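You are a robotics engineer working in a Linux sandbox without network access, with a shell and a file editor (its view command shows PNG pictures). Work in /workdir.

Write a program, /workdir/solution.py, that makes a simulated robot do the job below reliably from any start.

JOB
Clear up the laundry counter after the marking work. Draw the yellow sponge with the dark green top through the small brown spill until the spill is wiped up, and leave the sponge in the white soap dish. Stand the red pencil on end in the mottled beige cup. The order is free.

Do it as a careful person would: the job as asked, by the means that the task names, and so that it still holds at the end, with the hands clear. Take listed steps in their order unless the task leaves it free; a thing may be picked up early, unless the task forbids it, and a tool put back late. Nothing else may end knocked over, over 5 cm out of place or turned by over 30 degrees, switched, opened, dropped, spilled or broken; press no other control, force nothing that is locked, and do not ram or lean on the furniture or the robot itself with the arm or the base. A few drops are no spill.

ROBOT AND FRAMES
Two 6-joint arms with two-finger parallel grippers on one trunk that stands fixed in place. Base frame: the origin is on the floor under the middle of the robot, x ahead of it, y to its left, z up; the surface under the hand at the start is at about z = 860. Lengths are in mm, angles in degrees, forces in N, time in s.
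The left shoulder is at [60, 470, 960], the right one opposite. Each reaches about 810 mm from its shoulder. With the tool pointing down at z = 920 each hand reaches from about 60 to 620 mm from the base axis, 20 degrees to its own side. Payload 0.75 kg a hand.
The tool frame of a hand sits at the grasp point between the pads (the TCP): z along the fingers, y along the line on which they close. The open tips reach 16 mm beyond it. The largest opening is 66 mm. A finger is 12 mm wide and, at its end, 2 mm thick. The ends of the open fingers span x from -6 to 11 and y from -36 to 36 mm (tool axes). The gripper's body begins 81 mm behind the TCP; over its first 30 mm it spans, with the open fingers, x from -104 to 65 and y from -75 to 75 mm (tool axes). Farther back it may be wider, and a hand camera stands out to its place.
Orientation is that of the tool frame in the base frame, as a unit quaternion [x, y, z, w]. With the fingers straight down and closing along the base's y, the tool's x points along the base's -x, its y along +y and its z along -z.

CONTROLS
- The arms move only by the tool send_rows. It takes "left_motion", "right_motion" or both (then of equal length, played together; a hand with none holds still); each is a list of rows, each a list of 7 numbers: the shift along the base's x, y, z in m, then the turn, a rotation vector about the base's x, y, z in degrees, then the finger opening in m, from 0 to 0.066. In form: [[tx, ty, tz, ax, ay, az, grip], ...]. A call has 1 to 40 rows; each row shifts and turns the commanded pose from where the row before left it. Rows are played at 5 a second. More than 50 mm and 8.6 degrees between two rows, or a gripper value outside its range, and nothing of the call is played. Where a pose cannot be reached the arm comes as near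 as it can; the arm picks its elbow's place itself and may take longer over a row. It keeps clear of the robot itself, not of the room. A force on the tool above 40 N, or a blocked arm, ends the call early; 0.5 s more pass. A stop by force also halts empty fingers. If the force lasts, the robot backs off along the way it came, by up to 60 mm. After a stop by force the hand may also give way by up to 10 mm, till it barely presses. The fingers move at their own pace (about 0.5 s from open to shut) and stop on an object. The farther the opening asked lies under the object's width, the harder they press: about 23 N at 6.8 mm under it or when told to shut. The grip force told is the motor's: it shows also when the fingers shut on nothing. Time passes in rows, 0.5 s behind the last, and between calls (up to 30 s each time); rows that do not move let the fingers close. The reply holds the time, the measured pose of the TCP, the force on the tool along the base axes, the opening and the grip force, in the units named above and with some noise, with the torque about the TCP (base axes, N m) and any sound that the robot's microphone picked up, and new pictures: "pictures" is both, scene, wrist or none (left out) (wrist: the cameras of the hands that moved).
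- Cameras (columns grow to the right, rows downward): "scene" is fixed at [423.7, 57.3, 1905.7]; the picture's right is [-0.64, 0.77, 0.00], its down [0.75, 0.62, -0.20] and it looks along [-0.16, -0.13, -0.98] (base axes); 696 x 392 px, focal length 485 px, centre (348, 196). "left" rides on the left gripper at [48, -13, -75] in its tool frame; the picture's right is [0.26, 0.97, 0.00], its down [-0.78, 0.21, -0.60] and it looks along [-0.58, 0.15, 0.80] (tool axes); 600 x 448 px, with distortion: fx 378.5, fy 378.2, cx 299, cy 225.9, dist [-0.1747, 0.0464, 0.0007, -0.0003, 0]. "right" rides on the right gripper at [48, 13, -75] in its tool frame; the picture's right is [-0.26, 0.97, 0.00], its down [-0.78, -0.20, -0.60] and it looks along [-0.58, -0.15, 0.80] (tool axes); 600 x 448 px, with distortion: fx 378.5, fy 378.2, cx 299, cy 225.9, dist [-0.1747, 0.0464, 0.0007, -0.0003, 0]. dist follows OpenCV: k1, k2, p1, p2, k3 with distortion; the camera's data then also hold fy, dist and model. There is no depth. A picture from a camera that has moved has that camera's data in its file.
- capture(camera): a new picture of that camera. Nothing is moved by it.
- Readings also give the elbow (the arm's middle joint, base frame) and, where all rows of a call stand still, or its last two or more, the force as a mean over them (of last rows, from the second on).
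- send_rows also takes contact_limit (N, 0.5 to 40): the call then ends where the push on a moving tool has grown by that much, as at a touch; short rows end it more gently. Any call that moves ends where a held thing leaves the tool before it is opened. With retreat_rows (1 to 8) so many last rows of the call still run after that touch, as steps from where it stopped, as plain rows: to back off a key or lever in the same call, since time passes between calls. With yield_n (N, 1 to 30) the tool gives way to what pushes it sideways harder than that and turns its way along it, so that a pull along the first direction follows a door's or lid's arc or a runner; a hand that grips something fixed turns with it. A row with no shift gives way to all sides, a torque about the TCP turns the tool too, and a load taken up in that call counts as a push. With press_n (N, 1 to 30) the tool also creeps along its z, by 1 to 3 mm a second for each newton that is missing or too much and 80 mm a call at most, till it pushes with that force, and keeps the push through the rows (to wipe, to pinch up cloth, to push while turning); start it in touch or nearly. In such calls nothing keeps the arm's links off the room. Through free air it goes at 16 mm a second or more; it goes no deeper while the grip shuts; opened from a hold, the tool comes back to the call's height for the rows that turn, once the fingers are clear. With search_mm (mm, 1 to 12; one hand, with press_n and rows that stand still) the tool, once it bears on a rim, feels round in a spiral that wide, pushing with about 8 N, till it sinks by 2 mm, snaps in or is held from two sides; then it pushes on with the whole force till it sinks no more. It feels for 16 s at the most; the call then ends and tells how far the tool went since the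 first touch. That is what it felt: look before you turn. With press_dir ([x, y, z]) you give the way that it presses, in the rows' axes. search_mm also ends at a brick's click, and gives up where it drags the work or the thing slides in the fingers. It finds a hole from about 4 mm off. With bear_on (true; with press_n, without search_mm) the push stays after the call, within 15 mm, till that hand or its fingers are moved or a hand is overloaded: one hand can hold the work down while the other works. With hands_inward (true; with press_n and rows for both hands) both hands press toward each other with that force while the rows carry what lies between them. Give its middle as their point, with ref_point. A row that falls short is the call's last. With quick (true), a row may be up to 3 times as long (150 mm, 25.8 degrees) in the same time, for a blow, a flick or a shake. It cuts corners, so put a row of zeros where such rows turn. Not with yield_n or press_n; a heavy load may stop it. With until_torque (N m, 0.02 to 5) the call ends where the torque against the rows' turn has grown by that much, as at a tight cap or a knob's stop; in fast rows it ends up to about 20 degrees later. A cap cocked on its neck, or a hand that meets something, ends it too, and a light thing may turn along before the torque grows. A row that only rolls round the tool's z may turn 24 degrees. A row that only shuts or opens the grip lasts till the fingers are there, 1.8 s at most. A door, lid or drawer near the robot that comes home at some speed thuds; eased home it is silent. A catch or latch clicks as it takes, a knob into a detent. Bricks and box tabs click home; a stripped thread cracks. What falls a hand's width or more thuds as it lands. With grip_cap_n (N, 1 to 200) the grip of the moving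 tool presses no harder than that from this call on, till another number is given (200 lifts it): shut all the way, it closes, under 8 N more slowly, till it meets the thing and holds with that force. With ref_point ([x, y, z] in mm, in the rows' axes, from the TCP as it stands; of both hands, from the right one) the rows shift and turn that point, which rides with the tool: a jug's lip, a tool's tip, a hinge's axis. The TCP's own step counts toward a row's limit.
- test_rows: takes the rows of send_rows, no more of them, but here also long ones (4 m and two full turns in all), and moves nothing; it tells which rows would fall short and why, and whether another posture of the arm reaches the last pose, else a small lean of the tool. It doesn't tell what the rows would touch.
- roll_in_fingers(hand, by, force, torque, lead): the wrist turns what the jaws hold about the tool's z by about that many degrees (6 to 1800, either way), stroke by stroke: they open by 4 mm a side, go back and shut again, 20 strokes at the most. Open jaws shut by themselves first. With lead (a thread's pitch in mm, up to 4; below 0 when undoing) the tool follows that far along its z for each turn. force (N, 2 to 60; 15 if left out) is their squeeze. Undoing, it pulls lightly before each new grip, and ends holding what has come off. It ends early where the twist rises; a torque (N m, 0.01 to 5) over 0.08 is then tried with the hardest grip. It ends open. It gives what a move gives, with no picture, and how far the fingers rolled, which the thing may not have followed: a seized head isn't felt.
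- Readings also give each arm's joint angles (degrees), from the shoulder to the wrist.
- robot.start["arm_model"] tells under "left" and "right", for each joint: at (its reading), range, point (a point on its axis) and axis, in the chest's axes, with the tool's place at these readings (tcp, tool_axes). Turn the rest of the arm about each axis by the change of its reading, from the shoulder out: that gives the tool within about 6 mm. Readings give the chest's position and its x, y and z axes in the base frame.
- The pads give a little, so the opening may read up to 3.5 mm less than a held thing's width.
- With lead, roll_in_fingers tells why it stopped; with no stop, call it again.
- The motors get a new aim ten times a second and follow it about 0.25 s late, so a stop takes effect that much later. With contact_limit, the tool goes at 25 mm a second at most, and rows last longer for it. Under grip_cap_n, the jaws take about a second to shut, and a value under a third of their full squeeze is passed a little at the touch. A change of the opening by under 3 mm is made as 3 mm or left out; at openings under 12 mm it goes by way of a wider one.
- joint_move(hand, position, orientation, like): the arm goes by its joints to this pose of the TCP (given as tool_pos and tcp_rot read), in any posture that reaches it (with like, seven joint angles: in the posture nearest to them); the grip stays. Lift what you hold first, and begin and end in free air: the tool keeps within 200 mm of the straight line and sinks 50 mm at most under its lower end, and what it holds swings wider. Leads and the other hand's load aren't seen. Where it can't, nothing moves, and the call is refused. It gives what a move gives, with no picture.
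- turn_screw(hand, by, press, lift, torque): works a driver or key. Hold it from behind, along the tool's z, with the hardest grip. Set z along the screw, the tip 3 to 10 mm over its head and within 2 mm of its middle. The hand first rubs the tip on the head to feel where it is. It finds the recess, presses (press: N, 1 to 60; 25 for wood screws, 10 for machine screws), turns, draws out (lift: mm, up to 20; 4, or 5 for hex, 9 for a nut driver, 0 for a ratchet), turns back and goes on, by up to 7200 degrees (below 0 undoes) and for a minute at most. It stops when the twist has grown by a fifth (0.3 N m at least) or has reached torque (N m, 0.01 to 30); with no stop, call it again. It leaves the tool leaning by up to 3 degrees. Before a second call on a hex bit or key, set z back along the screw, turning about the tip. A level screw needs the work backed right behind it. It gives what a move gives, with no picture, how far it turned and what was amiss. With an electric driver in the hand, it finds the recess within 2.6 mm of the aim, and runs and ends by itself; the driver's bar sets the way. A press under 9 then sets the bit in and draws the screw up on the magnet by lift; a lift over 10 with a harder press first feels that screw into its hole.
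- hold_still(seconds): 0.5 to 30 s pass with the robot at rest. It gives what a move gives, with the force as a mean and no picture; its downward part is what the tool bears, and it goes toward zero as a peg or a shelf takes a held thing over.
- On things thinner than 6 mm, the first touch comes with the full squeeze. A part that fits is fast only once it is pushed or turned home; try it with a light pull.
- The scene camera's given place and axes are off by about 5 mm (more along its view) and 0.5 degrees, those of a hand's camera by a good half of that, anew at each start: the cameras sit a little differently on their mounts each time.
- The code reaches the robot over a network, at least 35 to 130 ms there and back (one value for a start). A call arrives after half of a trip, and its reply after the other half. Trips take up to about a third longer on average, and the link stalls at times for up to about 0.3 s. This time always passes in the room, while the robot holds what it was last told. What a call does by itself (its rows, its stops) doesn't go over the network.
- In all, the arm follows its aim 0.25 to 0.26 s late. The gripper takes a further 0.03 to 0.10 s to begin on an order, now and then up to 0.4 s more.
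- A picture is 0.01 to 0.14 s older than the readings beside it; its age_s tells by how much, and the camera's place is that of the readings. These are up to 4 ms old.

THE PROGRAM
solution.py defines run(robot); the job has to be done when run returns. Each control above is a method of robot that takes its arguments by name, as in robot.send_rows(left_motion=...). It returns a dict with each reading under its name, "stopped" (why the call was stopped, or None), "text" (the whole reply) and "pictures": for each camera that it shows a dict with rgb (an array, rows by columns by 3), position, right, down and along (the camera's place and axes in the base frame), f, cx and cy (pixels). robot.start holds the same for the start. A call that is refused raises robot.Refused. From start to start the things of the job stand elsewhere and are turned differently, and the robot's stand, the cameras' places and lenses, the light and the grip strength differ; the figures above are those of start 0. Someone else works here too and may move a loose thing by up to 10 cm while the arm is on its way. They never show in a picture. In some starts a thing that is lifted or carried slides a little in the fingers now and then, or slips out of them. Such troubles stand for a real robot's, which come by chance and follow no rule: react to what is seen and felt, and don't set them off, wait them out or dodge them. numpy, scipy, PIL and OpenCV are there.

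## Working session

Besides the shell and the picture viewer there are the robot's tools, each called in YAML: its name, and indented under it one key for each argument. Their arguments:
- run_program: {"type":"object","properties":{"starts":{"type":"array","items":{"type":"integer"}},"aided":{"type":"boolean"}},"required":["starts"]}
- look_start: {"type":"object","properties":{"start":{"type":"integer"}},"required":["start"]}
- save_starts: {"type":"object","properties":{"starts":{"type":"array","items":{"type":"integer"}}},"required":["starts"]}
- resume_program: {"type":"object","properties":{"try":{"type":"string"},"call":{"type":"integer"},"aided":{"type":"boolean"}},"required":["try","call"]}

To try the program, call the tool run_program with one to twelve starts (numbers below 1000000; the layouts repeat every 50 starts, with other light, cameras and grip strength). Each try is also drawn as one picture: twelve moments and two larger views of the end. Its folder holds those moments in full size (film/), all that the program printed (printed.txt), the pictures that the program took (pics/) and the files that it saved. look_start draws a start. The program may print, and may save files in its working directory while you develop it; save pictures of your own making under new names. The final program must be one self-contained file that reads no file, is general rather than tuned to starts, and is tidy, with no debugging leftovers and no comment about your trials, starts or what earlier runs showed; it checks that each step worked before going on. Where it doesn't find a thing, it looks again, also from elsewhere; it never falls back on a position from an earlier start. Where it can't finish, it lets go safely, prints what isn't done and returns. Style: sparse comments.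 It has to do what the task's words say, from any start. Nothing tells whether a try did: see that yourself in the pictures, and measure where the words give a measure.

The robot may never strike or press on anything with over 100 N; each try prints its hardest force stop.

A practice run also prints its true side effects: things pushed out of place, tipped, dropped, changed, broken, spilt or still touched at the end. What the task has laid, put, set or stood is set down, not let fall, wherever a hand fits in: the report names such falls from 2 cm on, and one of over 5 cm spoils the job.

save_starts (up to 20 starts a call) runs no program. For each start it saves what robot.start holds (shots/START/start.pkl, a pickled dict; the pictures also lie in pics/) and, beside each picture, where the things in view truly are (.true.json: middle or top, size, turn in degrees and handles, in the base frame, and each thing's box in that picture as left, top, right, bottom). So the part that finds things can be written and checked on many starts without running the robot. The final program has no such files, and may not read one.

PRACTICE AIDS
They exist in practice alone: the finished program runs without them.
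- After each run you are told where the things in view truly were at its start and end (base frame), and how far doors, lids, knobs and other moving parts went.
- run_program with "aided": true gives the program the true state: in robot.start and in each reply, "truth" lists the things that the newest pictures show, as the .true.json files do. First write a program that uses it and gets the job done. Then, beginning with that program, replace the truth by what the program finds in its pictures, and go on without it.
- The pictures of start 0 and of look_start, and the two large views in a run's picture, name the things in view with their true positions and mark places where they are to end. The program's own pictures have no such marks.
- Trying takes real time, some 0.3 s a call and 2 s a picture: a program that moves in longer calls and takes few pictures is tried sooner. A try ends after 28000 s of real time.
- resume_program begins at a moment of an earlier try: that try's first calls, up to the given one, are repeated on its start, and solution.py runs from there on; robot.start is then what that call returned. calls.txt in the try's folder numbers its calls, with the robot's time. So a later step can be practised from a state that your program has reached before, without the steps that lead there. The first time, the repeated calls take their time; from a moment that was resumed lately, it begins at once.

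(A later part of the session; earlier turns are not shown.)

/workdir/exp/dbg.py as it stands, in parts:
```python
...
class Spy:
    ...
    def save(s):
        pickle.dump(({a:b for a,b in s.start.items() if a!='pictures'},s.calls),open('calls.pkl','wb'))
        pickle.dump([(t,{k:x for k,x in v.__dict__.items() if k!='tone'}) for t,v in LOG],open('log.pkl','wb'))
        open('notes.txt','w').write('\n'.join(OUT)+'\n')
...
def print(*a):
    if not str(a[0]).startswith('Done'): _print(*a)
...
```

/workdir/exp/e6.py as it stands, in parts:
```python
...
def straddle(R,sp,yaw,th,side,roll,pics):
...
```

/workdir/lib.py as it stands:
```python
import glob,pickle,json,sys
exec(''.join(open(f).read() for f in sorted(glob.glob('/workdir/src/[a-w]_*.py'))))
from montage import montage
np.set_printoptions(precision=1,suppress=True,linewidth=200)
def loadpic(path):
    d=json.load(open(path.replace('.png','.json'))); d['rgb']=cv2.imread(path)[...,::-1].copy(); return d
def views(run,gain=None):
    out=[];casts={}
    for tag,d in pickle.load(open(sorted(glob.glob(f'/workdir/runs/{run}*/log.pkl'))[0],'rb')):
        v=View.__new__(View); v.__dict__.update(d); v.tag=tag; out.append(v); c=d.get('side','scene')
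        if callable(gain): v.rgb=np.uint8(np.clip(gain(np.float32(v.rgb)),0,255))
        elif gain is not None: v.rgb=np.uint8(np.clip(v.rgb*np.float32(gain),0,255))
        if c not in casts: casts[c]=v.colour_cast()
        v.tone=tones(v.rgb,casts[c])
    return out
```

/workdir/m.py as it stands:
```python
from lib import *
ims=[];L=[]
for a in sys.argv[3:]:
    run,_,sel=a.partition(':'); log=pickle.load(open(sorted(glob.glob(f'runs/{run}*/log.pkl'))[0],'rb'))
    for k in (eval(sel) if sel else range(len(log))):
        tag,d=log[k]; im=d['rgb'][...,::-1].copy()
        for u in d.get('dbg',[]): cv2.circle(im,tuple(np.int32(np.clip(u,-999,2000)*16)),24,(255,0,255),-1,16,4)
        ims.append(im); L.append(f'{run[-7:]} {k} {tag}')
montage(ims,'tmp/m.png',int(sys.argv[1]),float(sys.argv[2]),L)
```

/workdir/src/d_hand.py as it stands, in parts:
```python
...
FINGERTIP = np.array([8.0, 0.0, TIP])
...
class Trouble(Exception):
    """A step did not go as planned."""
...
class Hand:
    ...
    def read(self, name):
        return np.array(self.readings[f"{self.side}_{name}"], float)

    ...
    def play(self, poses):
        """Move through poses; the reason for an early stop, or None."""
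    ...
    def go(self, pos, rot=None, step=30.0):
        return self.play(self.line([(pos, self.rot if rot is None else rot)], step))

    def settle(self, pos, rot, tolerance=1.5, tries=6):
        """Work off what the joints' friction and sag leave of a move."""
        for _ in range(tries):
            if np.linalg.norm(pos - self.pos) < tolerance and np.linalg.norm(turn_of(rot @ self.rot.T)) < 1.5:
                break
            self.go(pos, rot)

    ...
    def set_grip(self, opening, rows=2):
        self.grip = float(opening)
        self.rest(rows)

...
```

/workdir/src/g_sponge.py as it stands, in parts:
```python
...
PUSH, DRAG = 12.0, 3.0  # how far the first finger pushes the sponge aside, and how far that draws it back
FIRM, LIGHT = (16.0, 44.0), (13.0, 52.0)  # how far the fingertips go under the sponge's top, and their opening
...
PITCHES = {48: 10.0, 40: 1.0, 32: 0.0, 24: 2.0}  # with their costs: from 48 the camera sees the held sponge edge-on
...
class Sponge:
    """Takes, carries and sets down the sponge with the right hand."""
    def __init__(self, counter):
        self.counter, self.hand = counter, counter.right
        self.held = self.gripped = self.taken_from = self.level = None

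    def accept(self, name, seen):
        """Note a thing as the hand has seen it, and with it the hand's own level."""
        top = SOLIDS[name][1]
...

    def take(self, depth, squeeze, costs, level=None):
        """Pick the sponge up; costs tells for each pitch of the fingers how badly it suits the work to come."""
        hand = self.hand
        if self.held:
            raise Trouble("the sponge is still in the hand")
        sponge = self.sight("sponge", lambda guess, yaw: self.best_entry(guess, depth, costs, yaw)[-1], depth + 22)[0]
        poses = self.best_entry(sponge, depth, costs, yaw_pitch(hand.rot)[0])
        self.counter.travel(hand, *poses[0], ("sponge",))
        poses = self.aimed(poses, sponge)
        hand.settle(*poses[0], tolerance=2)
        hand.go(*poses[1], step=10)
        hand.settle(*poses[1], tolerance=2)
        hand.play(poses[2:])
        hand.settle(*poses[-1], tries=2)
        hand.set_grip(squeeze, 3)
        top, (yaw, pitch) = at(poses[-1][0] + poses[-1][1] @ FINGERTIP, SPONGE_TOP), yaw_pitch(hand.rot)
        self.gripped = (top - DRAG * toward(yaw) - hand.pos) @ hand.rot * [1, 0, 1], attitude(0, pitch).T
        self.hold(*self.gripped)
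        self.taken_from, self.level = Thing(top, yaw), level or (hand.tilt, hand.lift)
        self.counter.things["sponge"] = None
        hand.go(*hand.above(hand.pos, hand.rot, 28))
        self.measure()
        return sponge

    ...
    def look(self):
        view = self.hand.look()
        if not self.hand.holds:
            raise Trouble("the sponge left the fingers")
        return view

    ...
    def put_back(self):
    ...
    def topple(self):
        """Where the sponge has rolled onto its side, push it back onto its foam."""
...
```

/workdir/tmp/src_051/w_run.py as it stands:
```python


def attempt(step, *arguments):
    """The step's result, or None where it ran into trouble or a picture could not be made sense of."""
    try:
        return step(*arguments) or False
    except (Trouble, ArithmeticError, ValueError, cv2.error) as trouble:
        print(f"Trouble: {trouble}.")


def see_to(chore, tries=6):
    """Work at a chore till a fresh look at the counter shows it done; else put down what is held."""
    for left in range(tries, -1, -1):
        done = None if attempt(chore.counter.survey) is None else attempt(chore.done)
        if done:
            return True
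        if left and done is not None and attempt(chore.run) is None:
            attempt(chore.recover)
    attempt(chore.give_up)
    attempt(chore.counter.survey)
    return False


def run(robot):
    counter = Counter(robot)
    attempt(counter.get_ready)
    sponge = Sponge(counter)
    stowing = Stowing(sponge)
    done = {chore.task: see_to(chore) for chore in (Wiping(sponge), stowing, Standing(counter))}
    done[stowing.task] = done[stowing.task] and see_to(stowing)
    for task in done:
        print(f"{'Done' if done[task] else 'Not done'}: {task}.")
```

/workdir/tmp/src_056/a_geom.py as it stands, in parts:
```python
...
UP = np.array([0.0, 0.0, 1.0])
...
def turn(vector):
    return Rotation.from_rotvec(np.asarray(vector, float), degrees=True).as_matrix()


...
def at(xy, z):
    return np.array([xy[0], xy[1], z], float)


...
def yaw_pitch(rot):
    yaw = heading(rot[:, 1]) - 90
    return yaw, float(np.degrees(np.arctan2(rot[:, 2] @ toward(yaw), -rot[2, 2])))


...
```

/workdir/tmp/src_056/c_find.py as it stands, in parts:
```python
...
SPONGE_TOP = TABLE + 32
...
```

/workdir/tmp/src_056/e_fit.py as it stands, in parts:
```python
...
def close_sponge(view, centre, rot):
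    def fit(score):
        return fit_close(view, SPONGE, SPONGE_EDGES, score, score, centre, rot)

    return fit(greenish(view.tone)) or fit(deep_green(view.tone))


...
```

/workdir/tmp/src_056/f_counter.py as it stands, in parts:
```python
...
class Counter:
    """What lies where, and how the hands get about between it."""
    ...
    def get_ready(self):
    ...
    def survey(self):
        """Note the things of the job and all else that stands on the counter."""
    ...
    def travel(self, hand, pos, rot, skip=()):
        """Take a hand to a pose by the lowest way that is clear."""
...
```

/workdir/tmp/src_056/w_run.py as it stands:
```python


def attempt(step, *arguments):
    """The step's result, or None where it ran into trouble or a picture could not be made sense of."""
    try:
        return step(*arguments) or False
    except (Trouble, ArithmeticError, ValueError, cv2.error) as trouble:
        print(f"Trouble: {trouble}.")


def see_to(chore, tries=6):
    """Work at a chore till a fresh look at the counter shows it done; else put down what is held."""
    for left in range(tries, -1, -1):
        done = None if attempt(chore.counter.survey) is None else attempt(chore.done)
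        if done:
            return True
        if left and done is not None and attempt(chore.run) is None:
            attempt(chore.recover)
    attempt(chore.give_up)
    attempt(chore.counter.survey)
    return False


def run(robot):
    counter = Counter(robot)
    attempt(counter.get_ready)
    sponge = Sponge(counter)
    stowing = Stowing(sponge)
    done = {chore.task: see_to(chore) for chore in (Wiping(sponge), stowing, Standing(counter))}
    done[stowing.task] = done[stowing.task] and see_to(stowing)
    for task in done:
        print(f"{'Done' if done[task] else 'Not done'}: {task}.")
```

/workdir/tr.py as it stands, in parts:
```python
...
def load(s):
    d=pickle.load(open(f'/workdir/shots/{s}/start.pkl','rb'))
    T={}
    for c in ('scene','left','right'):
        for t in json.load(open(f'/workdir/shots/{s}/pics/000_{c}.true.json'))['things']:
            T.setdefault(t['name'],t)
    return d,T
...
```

View /workdir/tmp/m.png

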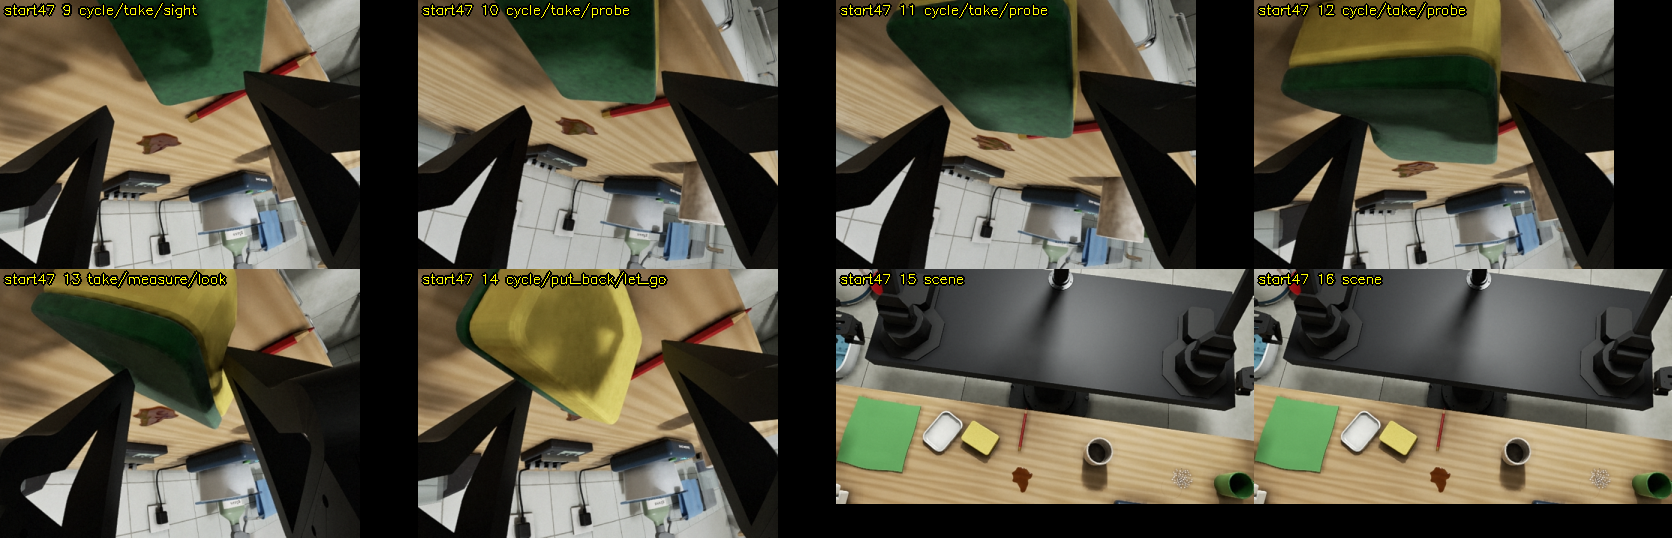

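run_program:
  starts: [100,42,53,47,80,72]

```text
start 100: the program ran to its end; ended at 115 s after 81 calls; force stops 0; side effects: bath sponge was laid on the spill, not wiped over it; picture: runs/059_start100/film.png
truly, at the start (base frame, mm): sponge middle [322.0, -251.0, 876.0]; soap dish middle [605.0, -240.0, 868.0], turned 112.0 degrees; eye pencil middle [315.0, 38.0, 864.0], turned 175.0 degrees; brush cup middle [364.0, 184.0, 905.0], turned 58.0 degrees; mixing cup middle [420.0, 500.0, 903.0], turned -90.0 degrees; ultrasonic cleaner lid middle [608.0, 260.0, 984.0], turned to -0.0 degrees (shut 0.0, open 105.0); sensor soap dispenser middle [566.0, 660.0, 947.0], turned -90.0 degrees; ultrasonic cleaner start button middle [521.0, 220.0, 909.0], slid to -0.0 (shut 0.0, open 4.0); sensor soap dispenser switch middle [600.0, 619.0, 875.0], turned to -11.0 degrees (shut -11.0, open 11.0); ultrasonic cleaner middle [592.0, 260.0, 920.0], turned -90.0 degrees; glass cleaner spray bottle middle [759.0, 502.0, 1005.0], turned -70.0 degrees
truly, at the end (base frame, mm): sponge middle [341.0, -288.0, 876.0]; soap dish middle [605.0, -240.0, 868.0], turned 112.0 degrees; eye pencil middle [315.0, 38.0, 864.0], turned 175.0 degrees; brush cup middle [364.0, 184.0, 905.0], turned 58.0 degrees; green wiping cloth middle [412.0, -522.0, 863.0], its own corners [[313.0, -418.0, 863.0], [307.0, -616.0, 863.0], [506.0, -622.0, 864.0], [512.0, -425.0, 865.0]], 100% lying open; mixing cup middle [420.0, 500.0, 903.0], turned -90.0 degrees; hand vacuum middle [750.0, -309.0, 936.0], turned -90.0 degrees; battery charger middle [650.0, 0.0, 875.0], turned -90.0 degrees; battery charger spring contact middle [689.0, -32.0, 886.0], slid to -0.0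 (shut 0.0, open 4.0); ultrasonic cleaner start button middle [521.0, 220.0, 909.0], slid to -0.0 (shut 0.0, open 4.0); battery charger spring contact middle [689.0, -11.0, 886.0], slid to -0.0 (shut 0.0, open 4.0)
truly, parts that move: ultrasonic cleaner lid turns from 0 (shut) to 105 (open) degrees: -0 at the start, -0 to -0 on the way, -0 at the end; ultrasonic cleaner start button slides from 0 (shut) to 4 (open) mm: -0 at the start, -0 to -0 on the way, -0 at the end; sensor soap dispenser switch turns from -11 (shut) to 11 (open) degrees: -11 at the start, -11 to -11 on the way, -11 at the end; battery charger spring contact slides from 0 (shut) to 4 (open) mm: -0 at the start, -0 to -0 on the way, -0 at the end; hand vacuum power button slides from 0 (shut) to 2 (open) mm: -0 at the start, -0 to -0 on the way, -0 at the end
take [22. 32.] 1.0 16.0
  aim [ 4.5 -2.7  5.2]
  low [  1.2  40.9 -11.1] [  2.8 -21.8   9.1] [-0.3 -1.8 -0.7]
  end [  1.5  32.3 -17.1] [  2.1 -33.7 -17.8] [-0.5 -1.  -0.7]
  held [ 2.2  0.4 -2.7] 5.5
take [22. 40.] 1.0 13.0
  aim [ 2.7 -1.9  6.8]
  low [ -1.4  40.5 -10.5] [ -0.  -22.2  10.1] [ 0.  -1.7 -0.6]
  end [ -0.3  33.2 -20.5] [ -2.9 -32.7 -21.2] [-0.7 -0.2  2.4]
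  held [ 4.  -0.   2.2] 3.5
take [23. 32.] 1.0 13.0
  aim [ 4.5 -3.   5.5]
  low [ 1.1 41.6 -8.7] [  2. -21.  12.] [ 0.3 -1.1 -0.3]
  end [  0.3  31.7 -14.8] [  0.2 -34.3 -14.6] [ 0.   0.2 -0.3]
  held [ 2.6  0.2 -1.9] 3.2

start 42: the program ran to its end; ended at 132 s after 89 calls; force stops 0; side effects: bath sponge was laid on the spill, not wiped over it; picture: runs/059_start42/film.png
truly, at the start (base frame, mm): sponge middle [358.0, -49.0, 876.0]; soap dish middle [404.0, -282.0, 868.0], turned -176.0 degrees; eye pencil middle [460.0, 97.0, 864.0], turned -89.0 degrees; brush cup middle [506.0, 162.0, 905.0], turned -24.0 degrees; ultrasonic cleaner start button middle [521.0, 270.0, 909.0], slid to -0.0 (shut 0.0, open 4.0); ultrasonic cleaner lid middle [608.0, 310.0, 984.0], turned to -0.0 degrees (shut 0.0, open 105.0)
truly, at the end (base frame, mm): sponge middle [333.0, -40.0, 876.0]; soap dish middle [404.0, -282.0, 868.0], turned -176.0 degrees; eye pencil middle [460.0, 97.0, 864.0], turned -89.0 degrees; brush cup middle [506.0, 162.0, 905.0], turned -24.0 degrees; mixing cup middle [420.0, 550.0, 903.0], turned -90.0 degrees; battery charger middle [650.0, 50.0, 875.0], turned -90.0 degrees; ultrasonic cleaner start button middle [521.0, 270.0, 909.0], slid to -0.0 (shut 0.0, open 4.0); ultrasonic cleaner middle [592.0, 310.0, 920.0], turned -90.0 degrees; green wiping cloth middle [412.0, -472.0, 863.0], its own corners [[313.0, -368.0, 863.0], [307.0, -566.0, 863.0], [506.0, -572.0, 864.0], [512.0, -375.0, 865.0]], 100% lying open; ultrasonic cleaner lid middle [608.0, 310.0, 984.0], turned to -0.0 degrees (shut 0.0, open 105.0)
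truly, parts that move: ultrasonic cleaner start button slides from 0 (shut) to 4 (open) mm: -0 at the start, -0 to -0 on the way, -0 at the end; ultrasonic cleaner lid turns from 0 (shut) to 105 (open) degrees: -0 at the start, -0 to -0 on the way, -0 at the end; towel warmer door turns from 0 (shut) to 110 (open) degrees: 0 at the start, 0 to 0 on the way, 0 at the end; battery charger spring contact slides from 0 (shut) to 4 (open) mm: -0 at the start, -0 to -0 on the way, -0 at the end
take [80. 32.] -1.0 16.0
  aim [6.4 2.1 2.5]
  low [  0.4  41.8 -10.5] [  0.8 -20.7  10.9] [ 0.8 -0.4 -0. ]
  end [  2.1  32.2 -16.4] [  4.3 -33.7 -15.7] [ 0.6  0.6 -1.4]
  held [ 2.9 -0.3 -2.3] 4.2
take [80. 40.] -1.0 13.0
  aim [5.7 0.6 2.9]
  low [-0.3 42.1 -8. ] [  0.7 -20.5  12.9] [ 0.2 -1.1 -0.4]
  end [  2.3  31.9 -11.9] [  4.5 -34.  -11.7] [ 0.3  0.3 -1.9]
  held [-0.3  0.6 -1.2] 2.4
take [81. 32.] -1.0 13.0
  aim [7.2 3.1 2.7]
  low [  0.1  41.7 -10.4] [  0.1 -20.7  11. ] [ 0.9 -0.3 -0. ]
  end [  0.3  31.1 -14.2] [  0.5 -34.9 -13.9] [ 0.6  0.8 -0.2]
  held [ 2.6  0.3 -1.7] 3.1

start 53: the program ran to its end; ended at 129 s after 76 calls; force stops 0; side effects: bath sponge was laid on the spill, not wiped over it; picture: runs/059_start53/film.png
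truly, at the start (base frame, mm): sponge middle [391.0, -100.0, 876.0]; soap dish middle [529.0, -221.0, 868.0], turned -105.0 degrees; eye pencil middle [490.0, 125.0, 864.0], turned -97.0 degrees; brush cup middle [394.0, 211.0, 905.0], turned 16.0 degrees; ultrasonic cleaner start button middle [521.0, 320.0, 909.0], slid to -0.0 (shut 0.0, open 4.0); ultrasonic cleaner lid middle [608.0, 360.0, 984.0], turned to -0.0 degrees (shut 0.0, open 105.0); ultrasonic cleaner middle [592.0, 360.0, 920.0], turned -90.0 degrees; green wiping cloth middle [412.0, -422.0, 863.0], its own corners [[313.0, -318.0, 863.0], [307.0, -516.0, 863.0], [506.0, -522.0, 864.0], [512.0, -325.0, 865.0]], 100% lying open; battery charger middle [650.0, 100.0, 875.0], turned -90.0 degrees
truly, at the end (base frame, mm): sponge middle [390.0, -74.0, 876.0]; soap dish middle [529.0, -221.0, 868.0], turned -105.0 degrees; eye pencil middle [490.0, 125.0, 864.0], turned -97.0 degrees; brush cup middle [394.0, 211.0, 905.0], turned 16.0 degrees; battery charger middle [650.0, 100.0, 875.0], turned -90.0 degrees; mixing cup middle [420.0, 600.0, 903.0], turned -90.0 degrees; green wiping cloth middle [412.0, -422.0, 863.0], its own corners [[313.0, -318.0, 863.0], [307.0, -516.0, 863.0], [506.0, -522.0, 864.0], [512.0, -325.0, 865.0]], 100% lying open; hand vacuum middle [750.0, -209.0, 936.0], turned -90.0 degrees; ultrasonic cleaner start button middle [521.0, 320.0, 909.0], slid to -0.0 (shut 0.0, open 4.0); ultrasonic cleaner lid middle [608.0, 360.0, 984.0], turned to -0.0 degrees (shut 0.0, open 105.0); hand vacuum power button middle [750.0, -289.0, 1012.0], slid to -0.0 (shut 0.0, open 2.0)
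truly, parts that move: ultrasonic cleaner start button slides from 0 (shut) to 4 (open) mm: -0 at the start, -0 to -0 on the way, -0 at the end; ultrasonic cleaner lid turns from 0 (shut) to 105 (open) degrees: -0 at the start, -0 to -0 on the way, -0 at the end; towel warmer door turns from 0 (shut) to 110 (open) degrees: 0 at the start, 0 to 0 on the way, 0 at the end; hand vacuum power button slides from 0 (shut) to 2 (open) mm: -0 at the start, -0 to -0 on the way, -0 at the end; cleaning cupboard right door turns from 0 (shut) to 100 (open) degrees: 0 at the start, 0 to 0 on the way, 0 at the end
take [-230.   32.] 1.0 16.0
  aim [-0.5 -1.4  0.1]
  low [-0.7 43.6 -9.1] [ -0.4 -19.4  10.8] [-0.3 -0.4 -0.3]
  end [  1.   32.6 -21. ] [  3.  -33.1 -14.6] [ 5.6 -0.8 -1.3]
  held [0.1 0.3 1.2] 4.5
take [-230.   40.] 1.0 13.0
  aim [-0.2 -1.2  0.2]
  low [  0.3  43.5 -10.4] [  0.8 -19.4   9.6] [-0.3 -0.4 -0.4]
  end [  0.8  32.1 -15.4] [  2.  -33.8 -14.5] [ 1.1 -0.4 -1. ]
  held [ 0.8  0.8 -1.2] 3.2
take [-231.   32.] 1.0 13.0
  aim [-0.7 -1.4 -0.4]
  low [-0.4 42.  -8.3] [ -0.4 -20.9  11.8] [-0.3 -0.5 -0.4]
  end [ -0.1  32.6 -12. ] [  3.  -33.4 -11.4] [ 0.1 -0.8 -2.5]
  held [ 1.3 -0.2  1. ] 3.2

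start 47: the program ran to its end; ended at 123 s after 82 calls; force stops 0; side effects: bath sponge was laid on the spill, not wiped over it; picture: runs/059_start47/film.png
truly, at the start (base frame, mm): sponge middle [320.0, -144.0, 876.0]; soap dish middle [380.0, -282.0, 868.0], turned -30.0 degrees; eye pencil middle [342.0, -48.0, 864.0], turned -91.0 degrees; brush cup middle [383.0, 173.0, 905.0], turned 2.0 degrees; ultrasonic cleaner start button middle [521.0, 270.0, 909.0], slid to -0.0 (shut 0.0, open 4.0); green wiping cloth middle [412.0, -472.0, 863.0], its own corners [[313.0, -368.0, 863.0], [307.0, -566.0, 863.0], [506.0, -572.0, 864.0], [512.0, -375.0, 865.0]], 100% lying open; ultrasonic cleaner lid middle [608.0, 310.0, 984.0], turned to -0.0 degrees (shut 0.0, open 105.0); battery charger middle [650.0, 50.0, 875.0], turned -90.0 degrees
truly, at the end (base frame, mm): sponge middle [375.0, -156.0, 876.0]; soap dish middle [380.0, -282.0, 868.0], turned -30.0 degrees; eye pencil middle [342.0, -48.0, 864.0], turned -91.0 degrees; brush cup middle [383.0, 173.0, 905.0], turned 2.0 degrees; mixing cup middle [420.0, 550.0, 903.0], turned -90.0 degrees; green wiping cloth middle [412.0, -472.0, 863.0], its own corners [[313.0, -368.0, 863.0], [307.0, -566.0, 863.0], [506.0, -572.0, 864.0], [512.0, -375.0, 865.0]], 100% lying open; battery charger middle [650.0, 50.0, 875.0], turned -90.0 degrees; battery charger spring contact middle [689.0, 18.0, 886.0], slid to -0.0 (shut 0.0, open 4.0); battery charger spring contact middle [689.0, 39.0, 886.0], slid to -0.0 (shut 0.0, open 4.0); battery charger spring contact middle [689.0, 60.0, 886.0], slid to -0.0 (shut 0.0, open 4.0); battery charger spring contact middle [689.0, 81.0,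 886.0], slid to -0.0 (shut 0.0, open 4.0); hand vacuum middle [750.0, -259.0, 936.0], turned -90.0 degrees; ultrasonic cleaner start button middle [521.0, 270.0, 909.0], slid to -0.0 (shut 0.0, open 4.0); ultrasonic cleaner lid middle [608.0, 310.0, 984.0], turned to -0.0 degrees (shut 0.0, open 105.0)
truly, parts that move: ultrasonic cleaner start button slides from 0 (shut) to 4 (open) mm: -0 at the start, -0 to -0 on the way, -0 at the end; ultrasonic cleaner lid turns from 0 (shut) to 105 (open) degrees: -0 at the start, -0 to -0 on the way, -0 at the end; towel warmer door turns from 0 (shut) to 110 (open) degrees: 0 at the start, 0 to 0 on the way, 0 at the end; battery charger spring contact slides from 0 (shut) to 4 (open) mm: -0 at the start, -0 to -0 on the way, -0 at the end
take [59. 32.] 1.0 16.0
  aim [3.4 5.9 2.2]
  low [  1.4  40.1 -11.6] [  0.9 -22.   10.7] [ 1.4 -1.   1.3]
  end [  0.8  32.8 -16.6] [  3.6 -33.1 -17. ] [-0.3 -0.4 -2.4]
  held [ 1.1  0.9 -2.8] 5.4
take [55. 32.] 1.0 13.0
  aim [3.3 5.6 2.2]
  low [ 2.9 41.3 -9.3] [  2.1 -20.8  13. ] [ 1.7 -0.9  1.3]
  end [  0.7  33.  -13.4] [  4.  -32.9 -13.7] [-0.1 -0.4 -3.2]
  held [ 0.2  0.5 -1. ] 3.0
take [53. 32.] 1.0 13.0
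  aim [3.2 5.4 1.8]
  low [  1.7  40.  -11.8] [  0.8 -22.   10.8] [ 1.8 -0.9  1.3]
  end [  0.3  32.4 -14.2] [  3.5 -33.5 -14.3] [ 0.1 -0.3 -2.6]
  held [ 0.6  0.5 -1.2] 2.7

start 80: the program ran to its end; ended at 133 s after 85 calls; force stops 0; side effects: bath sponge was laid on the spill, not wiped over it; picture: runs/059_start80/film.png
truly, at the start (base frame, mm): sponge middle [363.0, -90.0, 876.0]; soap dish middle [469.0, -124.0, 868.0], turned -87.0 degrees; eye pencil middle [355.0, 58.0, 864.0], turned 28.0 degrees; brush cup middle [341.0, 249.0, 905.0], turned 2.0 degrees; green wiping cloth middle [412.0, -372.0, 863.0], its own corners [[313.0, -268.0, 863.0], [307.0, -466.0, 863.0], [506.0, -472.0, 864.0], [512.0, -275.0, 865.0]], 100% lying open
truly, at the end (base frame, mm): sponge middle [343.0, -80.0, 876.0]; soap dish middle [469.0, -124.0, 868.0], turned -87.0 degrees; eye pencil middle [355.0, 58.0, 864.0], turned 28.0 degrees; brush cup middle [341.0, 249.0, 905.0], turned 2.0 degrees; green wiping cloth middle [412.0, -372.0, 863.0], its own corners [[313.0, -268.0, 863.0], [307.0, -466.0, 863.0], [506.0, -472.0, 864.0], [512.0, -275.0, 865.0]], 100% lying open; mixing cup middle [420.0, 650.0, 903.0], turned -90.0 degrees; ultrasonic cleaner start button middle [521.0, 370.0, 909.0], slid to -0.0 (shut 0.0, open 4.0); battery charger middle [650.0, 150.0, 875.0], turned -90.0 degrees; battery charger spring contact middle [689.0, 139.0, 886.0], slid to -0.0 (shut 0.0, open 4.0); ultrasonic cleaner lid middle [608.0, 410.0, 984.0], turned to -0.0 degrees (shut 0.0, open 105.0); hand vacuum middle [750.0, -159.0, 936.0], turned -90.0 degrees; battery charger spring contact middle [689.0, 160.0, 886.0], slid to -0.0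 (shut 0.0, open 4.0); battery charger spring contact middle [689.0, 181.0, 886.0], slid to -0.0 (shut 0.0, open 4.0); ultrasonic cleaner middle [592.0, 410.0, 920.0], turned -90.0 degrees
truly, parts that move: ultrasonic cleaner lid turns from 0 (shut) to 105 (open) degrees: -0 at the start, -0 to -0 on the way, -0 at the end; ultrasonic cleaner start button slides from 0 (shut) to 4 (open) mm: -0 at the start, -0 to -0 on the way, -0 at the end; towel warmer door turns from 0 (shut) to 110 (open) degrees: 0 at the start, 0 to 0 on the way, 0 at the end; battery charger spring contact slides from 0 (shut) to 4 (open) mm: -0 at the start, -0 to -0 on the way, -0 at the end; cleaning cupboard right door turns from 0 (shut) to 100 (open) degrees: 0 at the start, 0 to 0 on the way, 0 at the end
take [64. 32.] -1.0 16.0
  aim [7.6 0.8 6. ]
  low [ -1.1  41.  -10.9] [  0.1 -21.4  10.6] [ 0.9 -1.4 -0.6]
  end [  0.2  31.6 -19. ] [ -2.  -34.3 -18.2] [0.6 0.1 1.8]
  held [ 3.   0.1 -3.4] 4.6
take [63. 40.] -1.0 13.0
  aim [7.9 0.8 6.1]
  low [ -0.4  41.7 -10.7] [  1.  -20.7  10.9] [ 1.  -1.7 -0.3]
  end [  0.4  31.5 -14.9] [ -1.9 -34.4 -13.3] [ 1.5 -0.2  1.7]
  held [ 2.9 -0.1 -2. ] 3.3
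take [62. 32.] -1.0 13.0
  aim [7.9 1.  6.1]
  low [ -0.5  42.1 -10.3] [  0.8 -20.5  10.7] [ 0.5 -1.4 -0.4]
  end [  1.7  32.3 -12.8] [ -0.9 -33.6 -12. ] [0.6 0.2 2.4]
  held [ 3.2  0.  -1. ] 2.5

start 72: the program ran to its end; ended at 131 s after 82 calls; force stops 0; side effects: bath sponge was laid on the spill, not wiped over it; picture: runs/059_start72/film.png
truly, at the start (base frame, mm): sponge middle [325.0, -98.0, 876.0]; soap dish middle [557.0, -127.0, 868.0], turned 105.0 degrees; eye pencil middle [376.0, 151.0, 864.0], turned -74.0 degrees; brush cup middle [378.0, 280.0, 905.0], turned 128.0 degrees; green wiping cloth middle [412.0, -372.0, 863.0], its own corners [[313.0, -268.0, 863.0], [307.0, -466.0, 863.0], [506.0, -472.0, 864.0], [512.0, -275.0, 865.0]], 100% lying open; ultrasonic cleaner start button middle [521.0, 370.0, 909.0], slid to -0.0 (shut 0.0, open 4.0)
truly, at the end (base frame, mm): sponge middle [363.0, -134.0, 876.0]; soap dish middle [557.0, -127.0, 868.0], turned 105.0 degrees; eye pencil middle [376.0, 151.0, 864.0], turned -74.0 degrees; brush cup middle [378.0, 280.0, 905.0], turned 128.0 degrees; green wiping cloth middle [412.0, -372.0, 863.0], its own corners [[313.0, -268.0, 863.0], [307.0, -466.0, 863.0], [506.0, -472.0, 864.0], [512.0, -275.0, 865.0]], 100% lying open; mixing cup middle [420.0, 650.0, 903.0], turned -90.0 degrees; ultrasonic cleaner start button middle [521.0, 370.0, 909.0], slid to -0.0 (shut 0.0, open 4.0); hand vacuum middle [750.0, -159.0, 936.0], turned -90.0 degrees; hand vacuum power button middle [750.0, -239.0, 1012.0], slid to -0.0 (shut 0.0, open 2.0); battery charger middle [650.0, 150.0, 875.0], turned -90.0 degrees; battery charger spring contact middle [689.0, 118.0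, 886.0], slid to -0.0 (shut 0.0, open 4.0); ultrasonic cleaner lid middle [608.0, 410.0, 984.0], turned to -0.0 degrees (shut 0.0, open 105.0); battery charger spring contact middle [689.0, 139.0, 886.0], slid to -0.0 (shut 0.0, open 4.0); battery charger spring contact middle [689.0, 160.0, 886.0], slid to -0.0 (shut 0.0, open 4.0); ultrasonic cleaner middle [592.0, 410.0, 920.0], turned -90.0 degrees
truly, parts that move: ultrasonic cleaner start button slides from 0 (shut) to 4 (open) mm: -0 at the start, -0 to -0 on the way, -0 at the end; ultrasonic cleaner lid turns from 0 (shut) to 105 (open) degrees: -0 at the start, -0 to -0 on the way, -0 at the end; towel warmer door turns from 0 (shut) to 110 (open) degrees: 0 at the start, 0 to 0 on the way, 0 at the end; battery charger spring contact slides from 0 (shut) to 4 (open) mm: -0 at the start, -0 to -0 on the way, -0 at the end; hand vacuum power button slides from 0 (shut) to 2 (open) mm: -0 at the start, -0 to -0 on the way, -0 at the end; cleaning cupboard right door turns from 0 (shut) to 100 (open) degrees: 0 at the start, 0 to 0 on the way, 0 at the end
take [22. 32.] 1.0 16.0
  aim [ 1.7 -0.8  2.1]
  low [  0.6  42.  -11.1] [  1.2 -20.6   9.7] [ 0.4  0.1 -0.4]
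  end [  1.7  30.9 -17.4] [  1.1 -35.1 -17.8] [-0.4 -0.7  0. ]
  held [ 1.6  0.4 -3.9] 4.6
take [21. 40.] 1.0 13.0
  aim [ 0.6 -0.6  2.3]
  low [  0.6  41.8 -11.1] [  1.  -20.8   9.6] [ 0.3  0.  -0.4]
  end [  2.1  31.5 -15. ] [  4.  -34.5 -15. ] [-0.1 -0.6 -1.8]
  held [-0.2  0.  -0.3] 3.3
take [21. 32.] 1.0 13.0
  aim [ 1.7 -0.8  1.9]
  low [  1.2  42.2 -11.6] [  1.5 -20.4   9.4] [ 0.6 -0.1 -0.3]
  end [  0.7  31.9 -13.8] [  1.9 -34.1 -13.6] [ 0.1 -0.4 -1.2]
  held [ 0.8  0.4 -2.2] 3.1
```

```bash
cd /workdir && python3 - <<'E'
p='src/g_sponge.py'; s=open(p).read()
old=s[s.index("        self.counter.travel(hand, *poses[0], (\"sponge\",))"):s.index("        self.gripped = (top - DRAG")]
new='''        self.counter.travel(hand, *poses[0], ("sponge",))
        top, yaw = self.straddle(self.aimed(poses, sponge))
        hand.set_grip(squeeze, 3)
        yaw, pitch = yaw_pitch(hand.rot)
'''
new='''        self.counter.travel(hand, *poses[0], ("sponge",))
        top = self.straddle(self.aimed(poses, sponge))
        hand.set_grip(squeeze, 3)
        yaw, pitch = yaw_pitch(hand.rot)
'''
s=s.replace(old,new)
old="""    def take(self, depth"""
new='''    def straddle(self, poses):
        """Make an entry and return the middle of the sponge's top; back out where a finger has tipped it."""
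        hand, (pos, rot) = self.hand, poses[-1]
        hand.settle(*poses[0], tolerance=2)
        hand.go(*poses[1], step=10)
        hand.settle(*poses[1], tolerance=2)
        hand.play(poses[2:])
        hand.settle(pos, rot, tries=2)
        top = at(pos + rot @ FINGERTIP, SPONGE_TOP)
        seen = close_sponge(hand.look(), top, turn([0, 0, yaw_pitch(rot)[0]]))
        if seen and np.linalg.norm(seen.tilt) > self.most_tilt:
            self.most_tilt += 3
            hand.play(poses[::-1])
            raise Trouble("a finger came down on the sponge")
        return top

    def take(self, depth'''
s=s.replace(old,new,1)
s=s.replace("""        self.held = self.gripped = self.taken_from = self.level = None

    def accept""","""        self.held = self.gripped = self.taken_from = self.level = None
        self.most_tilt = 7.0

    def accept""")
open(p,'w').write(s)
p='src/w_run.py'; s=open(p).read()
s=s.replace("""def see_to(chore""","""def insist(step, tries=3):
    for _ in range(tries):
        if attempt(step) is not None:
            break


def see_to(chore""").replace("attempt(chore.recover)","insist(chore.recover)").replace("attempt(chore.give_up)","insist(chore.give_up)")
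open(p,'w').write(s)
E
cat > exp/e30.py <<'E'


_aimed=Sponge.aimed
def run(robot):
    robot=Spy(robot)
    try:
        C=Counter(robot); C.get_ready(); S=Sponge(C)
        for grip,p,miss in((FIRM,32,0),(LIGHT,40,0),(FIRM,32,5),(LIGHT,32,8)):
            C.survey(); S.most_tilt=7
            def aimed(poses,sponge):
                if not miss: S.hand.settle(*poses[0],tolerance=2); return poses
                poses=_aimed(S,poses,sponge); n=len(poses)
                return [(p-UP*miss*min(1,(n-1-k)/5),r) for k,(p,r) in enumerate(poses)]
            S.aimed=aimed
            def cycle():
                S.topple(); S.take(*grip,{k:abs(k-p)*2. for k in PITCHES}); print('took',grip,p,miss,S.hand.read('gripper_force')); S.put_back()
            if attempt(cycle) is None: insist(S.recover); C.survey(); print('   after:',C.things['sponge'] and C.things['sponge'].xy)
    finally: robot.save()
E
./build.sh exp/dbg.py exp/e30.py; sed -n '/def take(self, depth/,/def hold/p' src/g_sponge.py
```

```text
2043 solution.py
    def take(self, depth, squeeze, costs, level=None):
        """Pick the sponge up; costs tells for each pitch of the fingers how badly it suits the work to come."""
        hand = self.hand
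        if self.held:
            raise Trouble("the sponge is still in the hand")
        sponge = self.sight("sponge", lambda guess, yaw: self.best_entry(guess, depth, costs, yaw)[-1], depth + 22)[0]
        poses = self.best_entry(sponge, depth, costs, yaw_pitch(hand.rot)[0])
        self.counter.travel(hand, *poses[0], ("sponge",))
        top = self.straddle(self.aimed(poses, sponge))
        hand.set_grip(squeeze, 3)
        yaw, pitch = yaw_pitch(hand.rot)
        self.gripped = (top - DRAG * toward(yaw) - hand.pos) @ hand.rot * [1, 0, 1], attitude(0, pitch).T
        self.hold(*self.gripped)
        self.taken_from, self.level = Thing(top, yaw), level or (hand.tilt, hand.lift)
        self.counter.things["sponge"] = None
        hand.go(*hand.above(hand.pos, hand.rot, 28))
        self.measure()
        return sponge

    def hold(self, centre, rot):
```

run_program:
  starts: [47,80,42,53]

```text
start 47: the program ran to its end; ended at 150 s after 90 calls; force stops 0; side effects: bath sponge tipped; bath sponge was laid on the spill, not wiped over it; picture: runs/060_start47/film.png
truly, at the start (base frame, mm): sponge middle [320.0, -144.0, 876.0]; soap dish middle [380.0, -282.0, 868.0], turned -30.0 degrees; eye pencil middle [342.0, -48.0, 864.0], turned -91.0 degrees; brush cup middle [383.0, 173.0, 905.0], turned 2.0 degrees; ultrasonic cleaner start button middle [521.0, 270.0, 909.0], slid to -0.0 (shut 0.0, open 4.0); green wiping cloth middle [412.0, -472.0, 863.0], its own corners [[313.0, -368.0, 863.0], [307.0, -566.0, 863.0], [506.0, -572.0, 864.0], [512.0, -375.0, 865.0]], 100% lying open; ultrasonic cleaner lid middle [608.0, 310.0, 984.0], turned to -0.0 degrees (shut 0.0, open 105.0); battery charger middle [650.0, 50.0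, 875.0], turned -90.0 degrees
truly, at the end (base frame, mm): sponge middle [350.0, -141.0, 893.0]; soap dish middle [380.0, -282.0, 868.0], turned -30.0 degrees; eye pencil middle [342.0, -48.0, 864.0], turned -91.0 degrees; brush cup middle [383.0, 173.0, 905.0], turned 2.0 degrees; mixing cup middle [420.0, 550.0, 903.0], turned -90.0 degrees; green wiping cloth middle [412.0, -472.0, 863.0], its own corners [[313.0, -368.0, 863.0], [307.0, -566.0, 863.0], [506.0, -572.0, 864.0], [512.0, -375.0, 865.0]], 100% lying open; towel warmer door middle [577.0, -711.0, 1059.0], turned to 0.0 degrees (shut 0.0, open 110.0); ultrasonic cleaner lid middle [608.0, 310.0, 984.0], turned to -0.0 degrees (shut 0.0, open 105.0)
truly, parts that move: ultrasonic cleaner start button slides from 0 (shut) to 4 (open) mm: -0 at the start, -0 to -0 on the way, -0 at the end; ultrasonic cleaner lid turns from 0 (shut) to 105 (open) degrees: -0 at the start, -0 to -0 on the way, -0 at the end; towel warmer door turns from 0 (shut) to 110 (open) degrees: 0 at the start, 0 to 0 on the way, 0 at the end; battery charger spring contact slides from 0 (shut) to 4 (open) mm: -0 at the start, -0 to -0 on the way, -0 at the end
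Trouble: a finger came down on the sponge.
   after: [ 334. -154.]
Trouble: a finger came down on the sponge.
   after: [ 344. -158.]
took (16.0, 44.0) 32 5 4.9
Trouble: the sponge left the fingers.
   after: None

start 80: the program ran to its end; ended at 170 s after 108 calls; force stops 0; side effects: bath sponge was laid on the spill, not wiped over it; picture: runs/060_start80/film.png
truly, at the start (base frame, mm): sponge middle [363.0, -90.0, 876.0]; soap dish middle [469.0, -124.0, 868.0], turned -87.0 degrees; eye pencil middle [355.0, 58.0, 864.0], turned 28.0 degrees; brush cup middle [341.0, 249.0, 905.0], turned 2.0 degrees; green wiping cloth middle [412.0, -372.0, 863.0], its own corners [[313.0, -268.0, 863.0], [307.0, -466.0, 863.0], [506.0, -472.0, 864.0], [512.0, -275.0, 865.0]], 100% lying open
truly, at the end (base frame, mm): sponge middle [342.0, -82.0, 876.0]; soap dish middle [469.0, -124.0, 868.0], turned -87.0 degrees; eye pencil middle [355.0, 58.0, 864.0], turned 28.0 degrees; brush cup middle [341.0, 249.0, 905.0], turned 2.0 degrees; green wiping cloth middle [412.0, -372.0, 863.0], its own corners [[313.0, -268.0, 863.0], [307.0, -466.0, 863.0], [506.0, -472.0, 864.0], [512.0, -275.0, 865.0]], 100% lying open; mixing cup middle [420.0, 650.0, 903.0], turned -90.0 degrees; ultrasonic cleaner start button middle [521.0, 370.0, 909.0], slid to -0.0 (shut 0.0, open 4.0); battery charger middle [650.0, 150.0, 875.0], turned -90.0 degrees; battery charger spring contact middle [689.0, 139.0, 886.0], slid to -0.0 (shut 0.0, open 4.0); ultrasonic cleaner lid middle [608.0, 410.0, 984.0], turned to -0.0 degrees (shut 0.0, open 105.0); hand vacuum middle [750.0, -159.0, 936.0], turned -90.0 degrees; battery charger spring contact middle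 [689.0, 160.0, 886.0], slid to -0.0 (shut 0.0, open 4.0); battery charger spring contact middle [689.0, 181.0, 886.0], slid to -0.0 (shut 0.0, open 4.0); ultrasonic cleaner middle [592.0, 410.0, 920.0], turned -90.0 degrees
truly, parts that move: ultrasonic cleaner lid turns from 0 (shut) to 105 (open) degrees: -0 at the start, -0 to -0 on the way, -0 at the end; ultrasonic cleaner start button slides from 0 (shut) to 4 (open) mm: -0 at the start, -0 to -0 on the way, -0 at the end; towel warmer door turns from 0 (shut) to 110 (open) degrees: 0 at the start, 0 to 0 on the way, 0 at the end; battery charger spring contact slides from 0 (shut) to 4 (open) mm: -0 at the start, -0 to -0 on the way, -0 at the end; cleaning cupboard right door turns from 0 (shut) to 100 (open) degrees: 0 at the start, 0 to 0 on the way, 0 at the end
took (16.0, 44.0) 32 0 5.0
Trouble: a finger came down on the sponge.
   after: [312. -84.]
took (16.0, 44.0) 32 5 4.5
took (13.0, 52.0) 32 8 3.9

start 42: the program ran to its end; ended at 161 s after 99 calls; force stops 0; side effects: bath sponge was laid on the spill, not wiped over it; picture: runs/060_start42/film.png
truly, at the start (base frame, mm): sponge middle [358.0, -49.0, 876.0]; soap dish middle [404.0, -282.0, 868.0], turned -176.0 degrees; eye pencil middle [460.0, 97.0, 864.0], turned -89.0 degrees; brush cup middle [506.0, 162.0, 905.0], turned -24.0 degrees; ultrasonic cleaner start button middle [521.0, 270.0, 909.0], slid to -0.0 (shut 0.0, open 4.0); ultrasonic cleaner lid middle [608.0, 310.0, 984.0], turned to -0.0 degrees (shut 0.0, open 105.0)
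truly, at the end (base frame, mm): sponge middle [333.0, -38.0, 876.0]; soap dish middle [404.0, -282.0, 868.0], turned -176.0 degrees; eye pencil middle [460.0, 97.0, 864.0], turned -89.0 degrees; brush cup middle [506.0, 162.0, 905.0], turned -24.0 degrees; mixing cup middle [420.0, 550.0, 903.0], turned -90.0 degrees; battery charger middle [650.0, 50.0, 875.0], turned -90.0 degrees; ultrasonic cleaner start button middle [521.0, 270.0, 909.0], slid to -0.0 (shut 0.0, open 4.0); ultrasonic cleaner middle [592.0, 310.0, 920.0], turned -90.0 degrees; ultrasonic cleaner lid middle [608.0, 310.0, 984.0], turned to -0.0 degrees (shut 0.0, open 105.0); green wiping cloth middle [412.0, -472.0, 863.0], its own corners [[313.0, -368.0, 863.0], [307.0, -566.0, 863.0], [506.0, -572.0, 864.0], [512.0, -375.0, 865.0]], 100% lying open
truly, parts that move: ultrasonic cleaner start button slides from 0 (shut) to 4 (open) mm: -0 at the start, -0 to -0 on the way, -0 at the end; ultrasonic cleaner lid turns from 0 (shut) to 105 (open) degrees: -0 at the start, -0 to -0 on the way, -0 at the end; towel warmer door turns from 0 (shut) to 110 (open) degrees: 0 at the start, 0 to 0 on the way, 0 at the end; battery charger spring contact slides from 0 (shut) to 4 (open) mm: -0 at the start, -0 to -0 on the way, -0 at the end
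Trouble: the sponge left the fingers.
   after: [346. -48.]
Trouble: a finger came down on the sponge.
   after: [336. -46.]
took (16.0, 44.0) 32 5 4.9
took (13.0, 52.0) 32 8 2.8

start 53: the program ran to its end; ended at 168 s after 97 calls; force stops 0; side effects: bath sponge tipped; bath sponge was laid on the spill, not wiped over it; picture: runs/060_start53/film.png
truly, at the start (base frame, mm): sponge middle [391.0, -100.0, 876.0]; soap dish middle [529.0, -221.0, 868.0], turned -105.0 degrees; eye pencil middle [490.0, 125.0, 864.0], turned -97.0 degrees; brush cup middle [394.0, 211.0, 905.0], turned 16.0 degrees; ultrasonic cleaner start button middle [521.0, 320.0, 909.0], slid to -0.0 (shut 0.0, open 4.0); ultrasonic cleaner lid middle [608.0, 360.0, 984.0], turned to -0.0 degrees (shut 0.0, open 105.0); ultrasonic cleaner middle [592.0, 360.0, 920.0], turned -90.0 degrees; green wiping cloth middle [412.0, -422.0, 863.0], its own corners [[313.0, -318.0, 863.0], [307.0, -516.0, 863.0], [506.0, -522.0, 864.0], [512.0, -325.0, 865.0]], 100% lying open; battery charger middle [650.0, 100.0, 875.0], turned -90.0 degrees
truly, at the end (base frame, mm): sponge middle [430.0, -65.0, 893.0]; soap dish middle [529.0, -221.0, 868.0], turned -105.0 degrees; eye pencil middle [490.0, 125.0, 864.0], turned -97.0 degrees; brush cup middle [394.0, 211.0, 905.0], turned 16.0 degrees; mixing cup middle [420.0, 600.0, 903.0], turned -90.0 degrees; green wiping cloth middle [412.0, -422.0, 863.0], its own corners [[313.0, -318.0, 863.0], [307.0, -516.0, 863.0], [506.0, -522.0, 864.0], [512.0, -325.0, 865.0]], 100% lying open; ultrasonic cleaner start button middle [521.0, 320.0, 909.0], slid to -0.0 (shut 0.0, open 4.0); towel warmer door middle [577.0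, -661.0, 1059.0], turned to 0.0 degrees (shut 0.0, open 110.0); ultrasonic cleaner lid middle [608.0, 360.0, 984.0], turned to -0.0 degrees (shut 0.0, open 105.0)
truly, parts that move: ultrasonic cleaner start button slides from 0 (shut) to 4 (open) mm: -0 at the start, -0 to -0 on the way, -0 at the end; ultrasonic cleaner lid turns from 0 (shut) to 105 (open) degrees: -0 at the start, -0 to -0 on the way, -0 at the end; towel warmer door turns from 0 (shut) to 110 (open) degrees: 0 at the start, 0 to 0 on the way, 0 at the end; hand vacuum power button slides from 0 (shut) to 2 (open) mm: -0 at the start, -0 to -0 on the way, -0 at the end; cleaning cupboard right door turns from 0 (shut) to 100 (open) degrees: 0 at the start, 0 to 0 on the way, 0 at the end
took (16.0, 44.0) 32 0 5.6
took (13.0, 52.0) 40 0 3.1
took (16.0, 44.0) 32 5 4.4
Trouble: the sponge left the fingers.
   after: None
```

```bash
cd /workdir && for s in 47 53 42 80; do echo == $s; grep -A1 "straddle" runs/060_start$s/notes.txt | grep -v "^--" | paste - - | cut -c1-200; done; python3 - <<'E'
import pickle,subprocess
a=[]
for s,sel in((47,[-1]),(53,[-1]),(42,[0])):
    log=pickle.load(open(f'runs/060_start{s}/log.pkl','rb')); k=[i for i,(t,_) in enumerate(log) if 'straddle' in t]
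    a.append(f"060_start{s}:[{k[sel[0]]-1},{k[sel[0]]},{k[sel[0]]+1},{k[sel[0]]+2}]")
subprocess.run(['python3','m.py','4','0.6']+a)
E
```

```text
== 47
10 call 20 cycle/take/straddle right [ 327.5 -144.   894.3] [59. 32.] 66.0 0.1	     close_sponge shift [ 1.7 -7.   6.6] [15.2  2.9  3.5] 0.79
15 call 36 cycle/take/straddle right [ 339.3 -148.7  896.7] [64. 32.] 66.0 0.0	     close_sponge shift [ 2.4 -4.7  6.2] [12.9  3.6  4.4] 0.8
21 call 58 cycle/take/straddle right [ 327.8 -146.   893.9] [69. 32.] 66.0 0.0	     close_sponge shift [-0.5  0.5 -0.1] [-0.5  0.2 -0.9] 0.82
28 call 80 cycle/take/straddle right [ 356.5 -141.9  896.8] [66. 32.] 66.0 0.0	     close_sponge None
== 53
10 call 23 cycle/take/straddle right [401.9 -92.4 895.3] [-230.   32.] 65.9 0.0	     close_sponge shift [-2.9 -2.5  2.9] [ 5.5 -0.7 -1. ] 0.78
16 call 44 cycle/take/straddle right [409.1 -87.9 896.7] [-231.   40.] 65.9 0.0	     close_sponge shift [-1.4 -0.7  2. ] [ 3.5 -0.5 -0.9] 0.77
23 call 67 cycle/take/straddle right [414.1 -78.1 895. ] [-233.   32.] 65.9 0.0	     close_sponge shift [-0.7 -0.4  0.5] [ 0.2 -0.5 -0.4] 0.87
30 call 87 cycle/take/straddle right [423.3 -73.1 897.6] [-234.   32.] 65.9 0.0	     close_sponge None
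== 42
11 call 24 cycle/take/straddle right [355.5 -52.1 894.9] [80. 32.] 66.0 0.1	     close_sponge shift [ 5.5 -1.2  1.7] [-6.7  1.8  1.9] 0.67
19 call 46 cycle/take/straddle right [349.3 -51.1 896.3] [78. 40.] 66.0 0.6	     close_sponge shift [2.2 0.4 3.5] [-9.   2.8  0.5] 0.6
26 call 65 cycle/take/straddle right [334.2 -44.8 894. ] [80. 32.] 66.0 0.1	     close_sponge shift [-0.4  0.5 -0.5] [-0.5  0.6 -0. ] 0.8
34 call 91 cycle/take/straddle right [339.8 -42.3 894.9] [80. 32.] 66.0 0.0	     close_sponge shift [-1.7  1.4 -0.3] [-0.3  0.2 -0.3] 0.86
== 80
11 call 26 cycle/take/straddle right [355.9 -92.5 893.4] [65. 32.] 66.0 0.1	     close_sponge shift [5.4 1.2 0.9] [-1.4  0.3  1.8] 0.93
18 call 51 cycle/take/straddle right [329.9 -95.5 896.9] [64. 40.] 66.0 0.1	     close_sponge shift [10.3  1.7  2.5] [-11.4  -0.2  -1.3] 0.86
25 call 73 cycle/take/straddle right [320.5 -88.1 894.2] [63. 33.] 66.0 0.2	     close_sponge shift [0.8 0.1 0.2] [-0.8  0.2  0.4] 0.8
33 call 99 cycle/take/straddle right [325.9 -88.1 893.5] [63. 31.] 66.0 0.1	     close_sponge shift [0.  2.4 1.3] [-4.3  0.3 -1.4] 0.82
```

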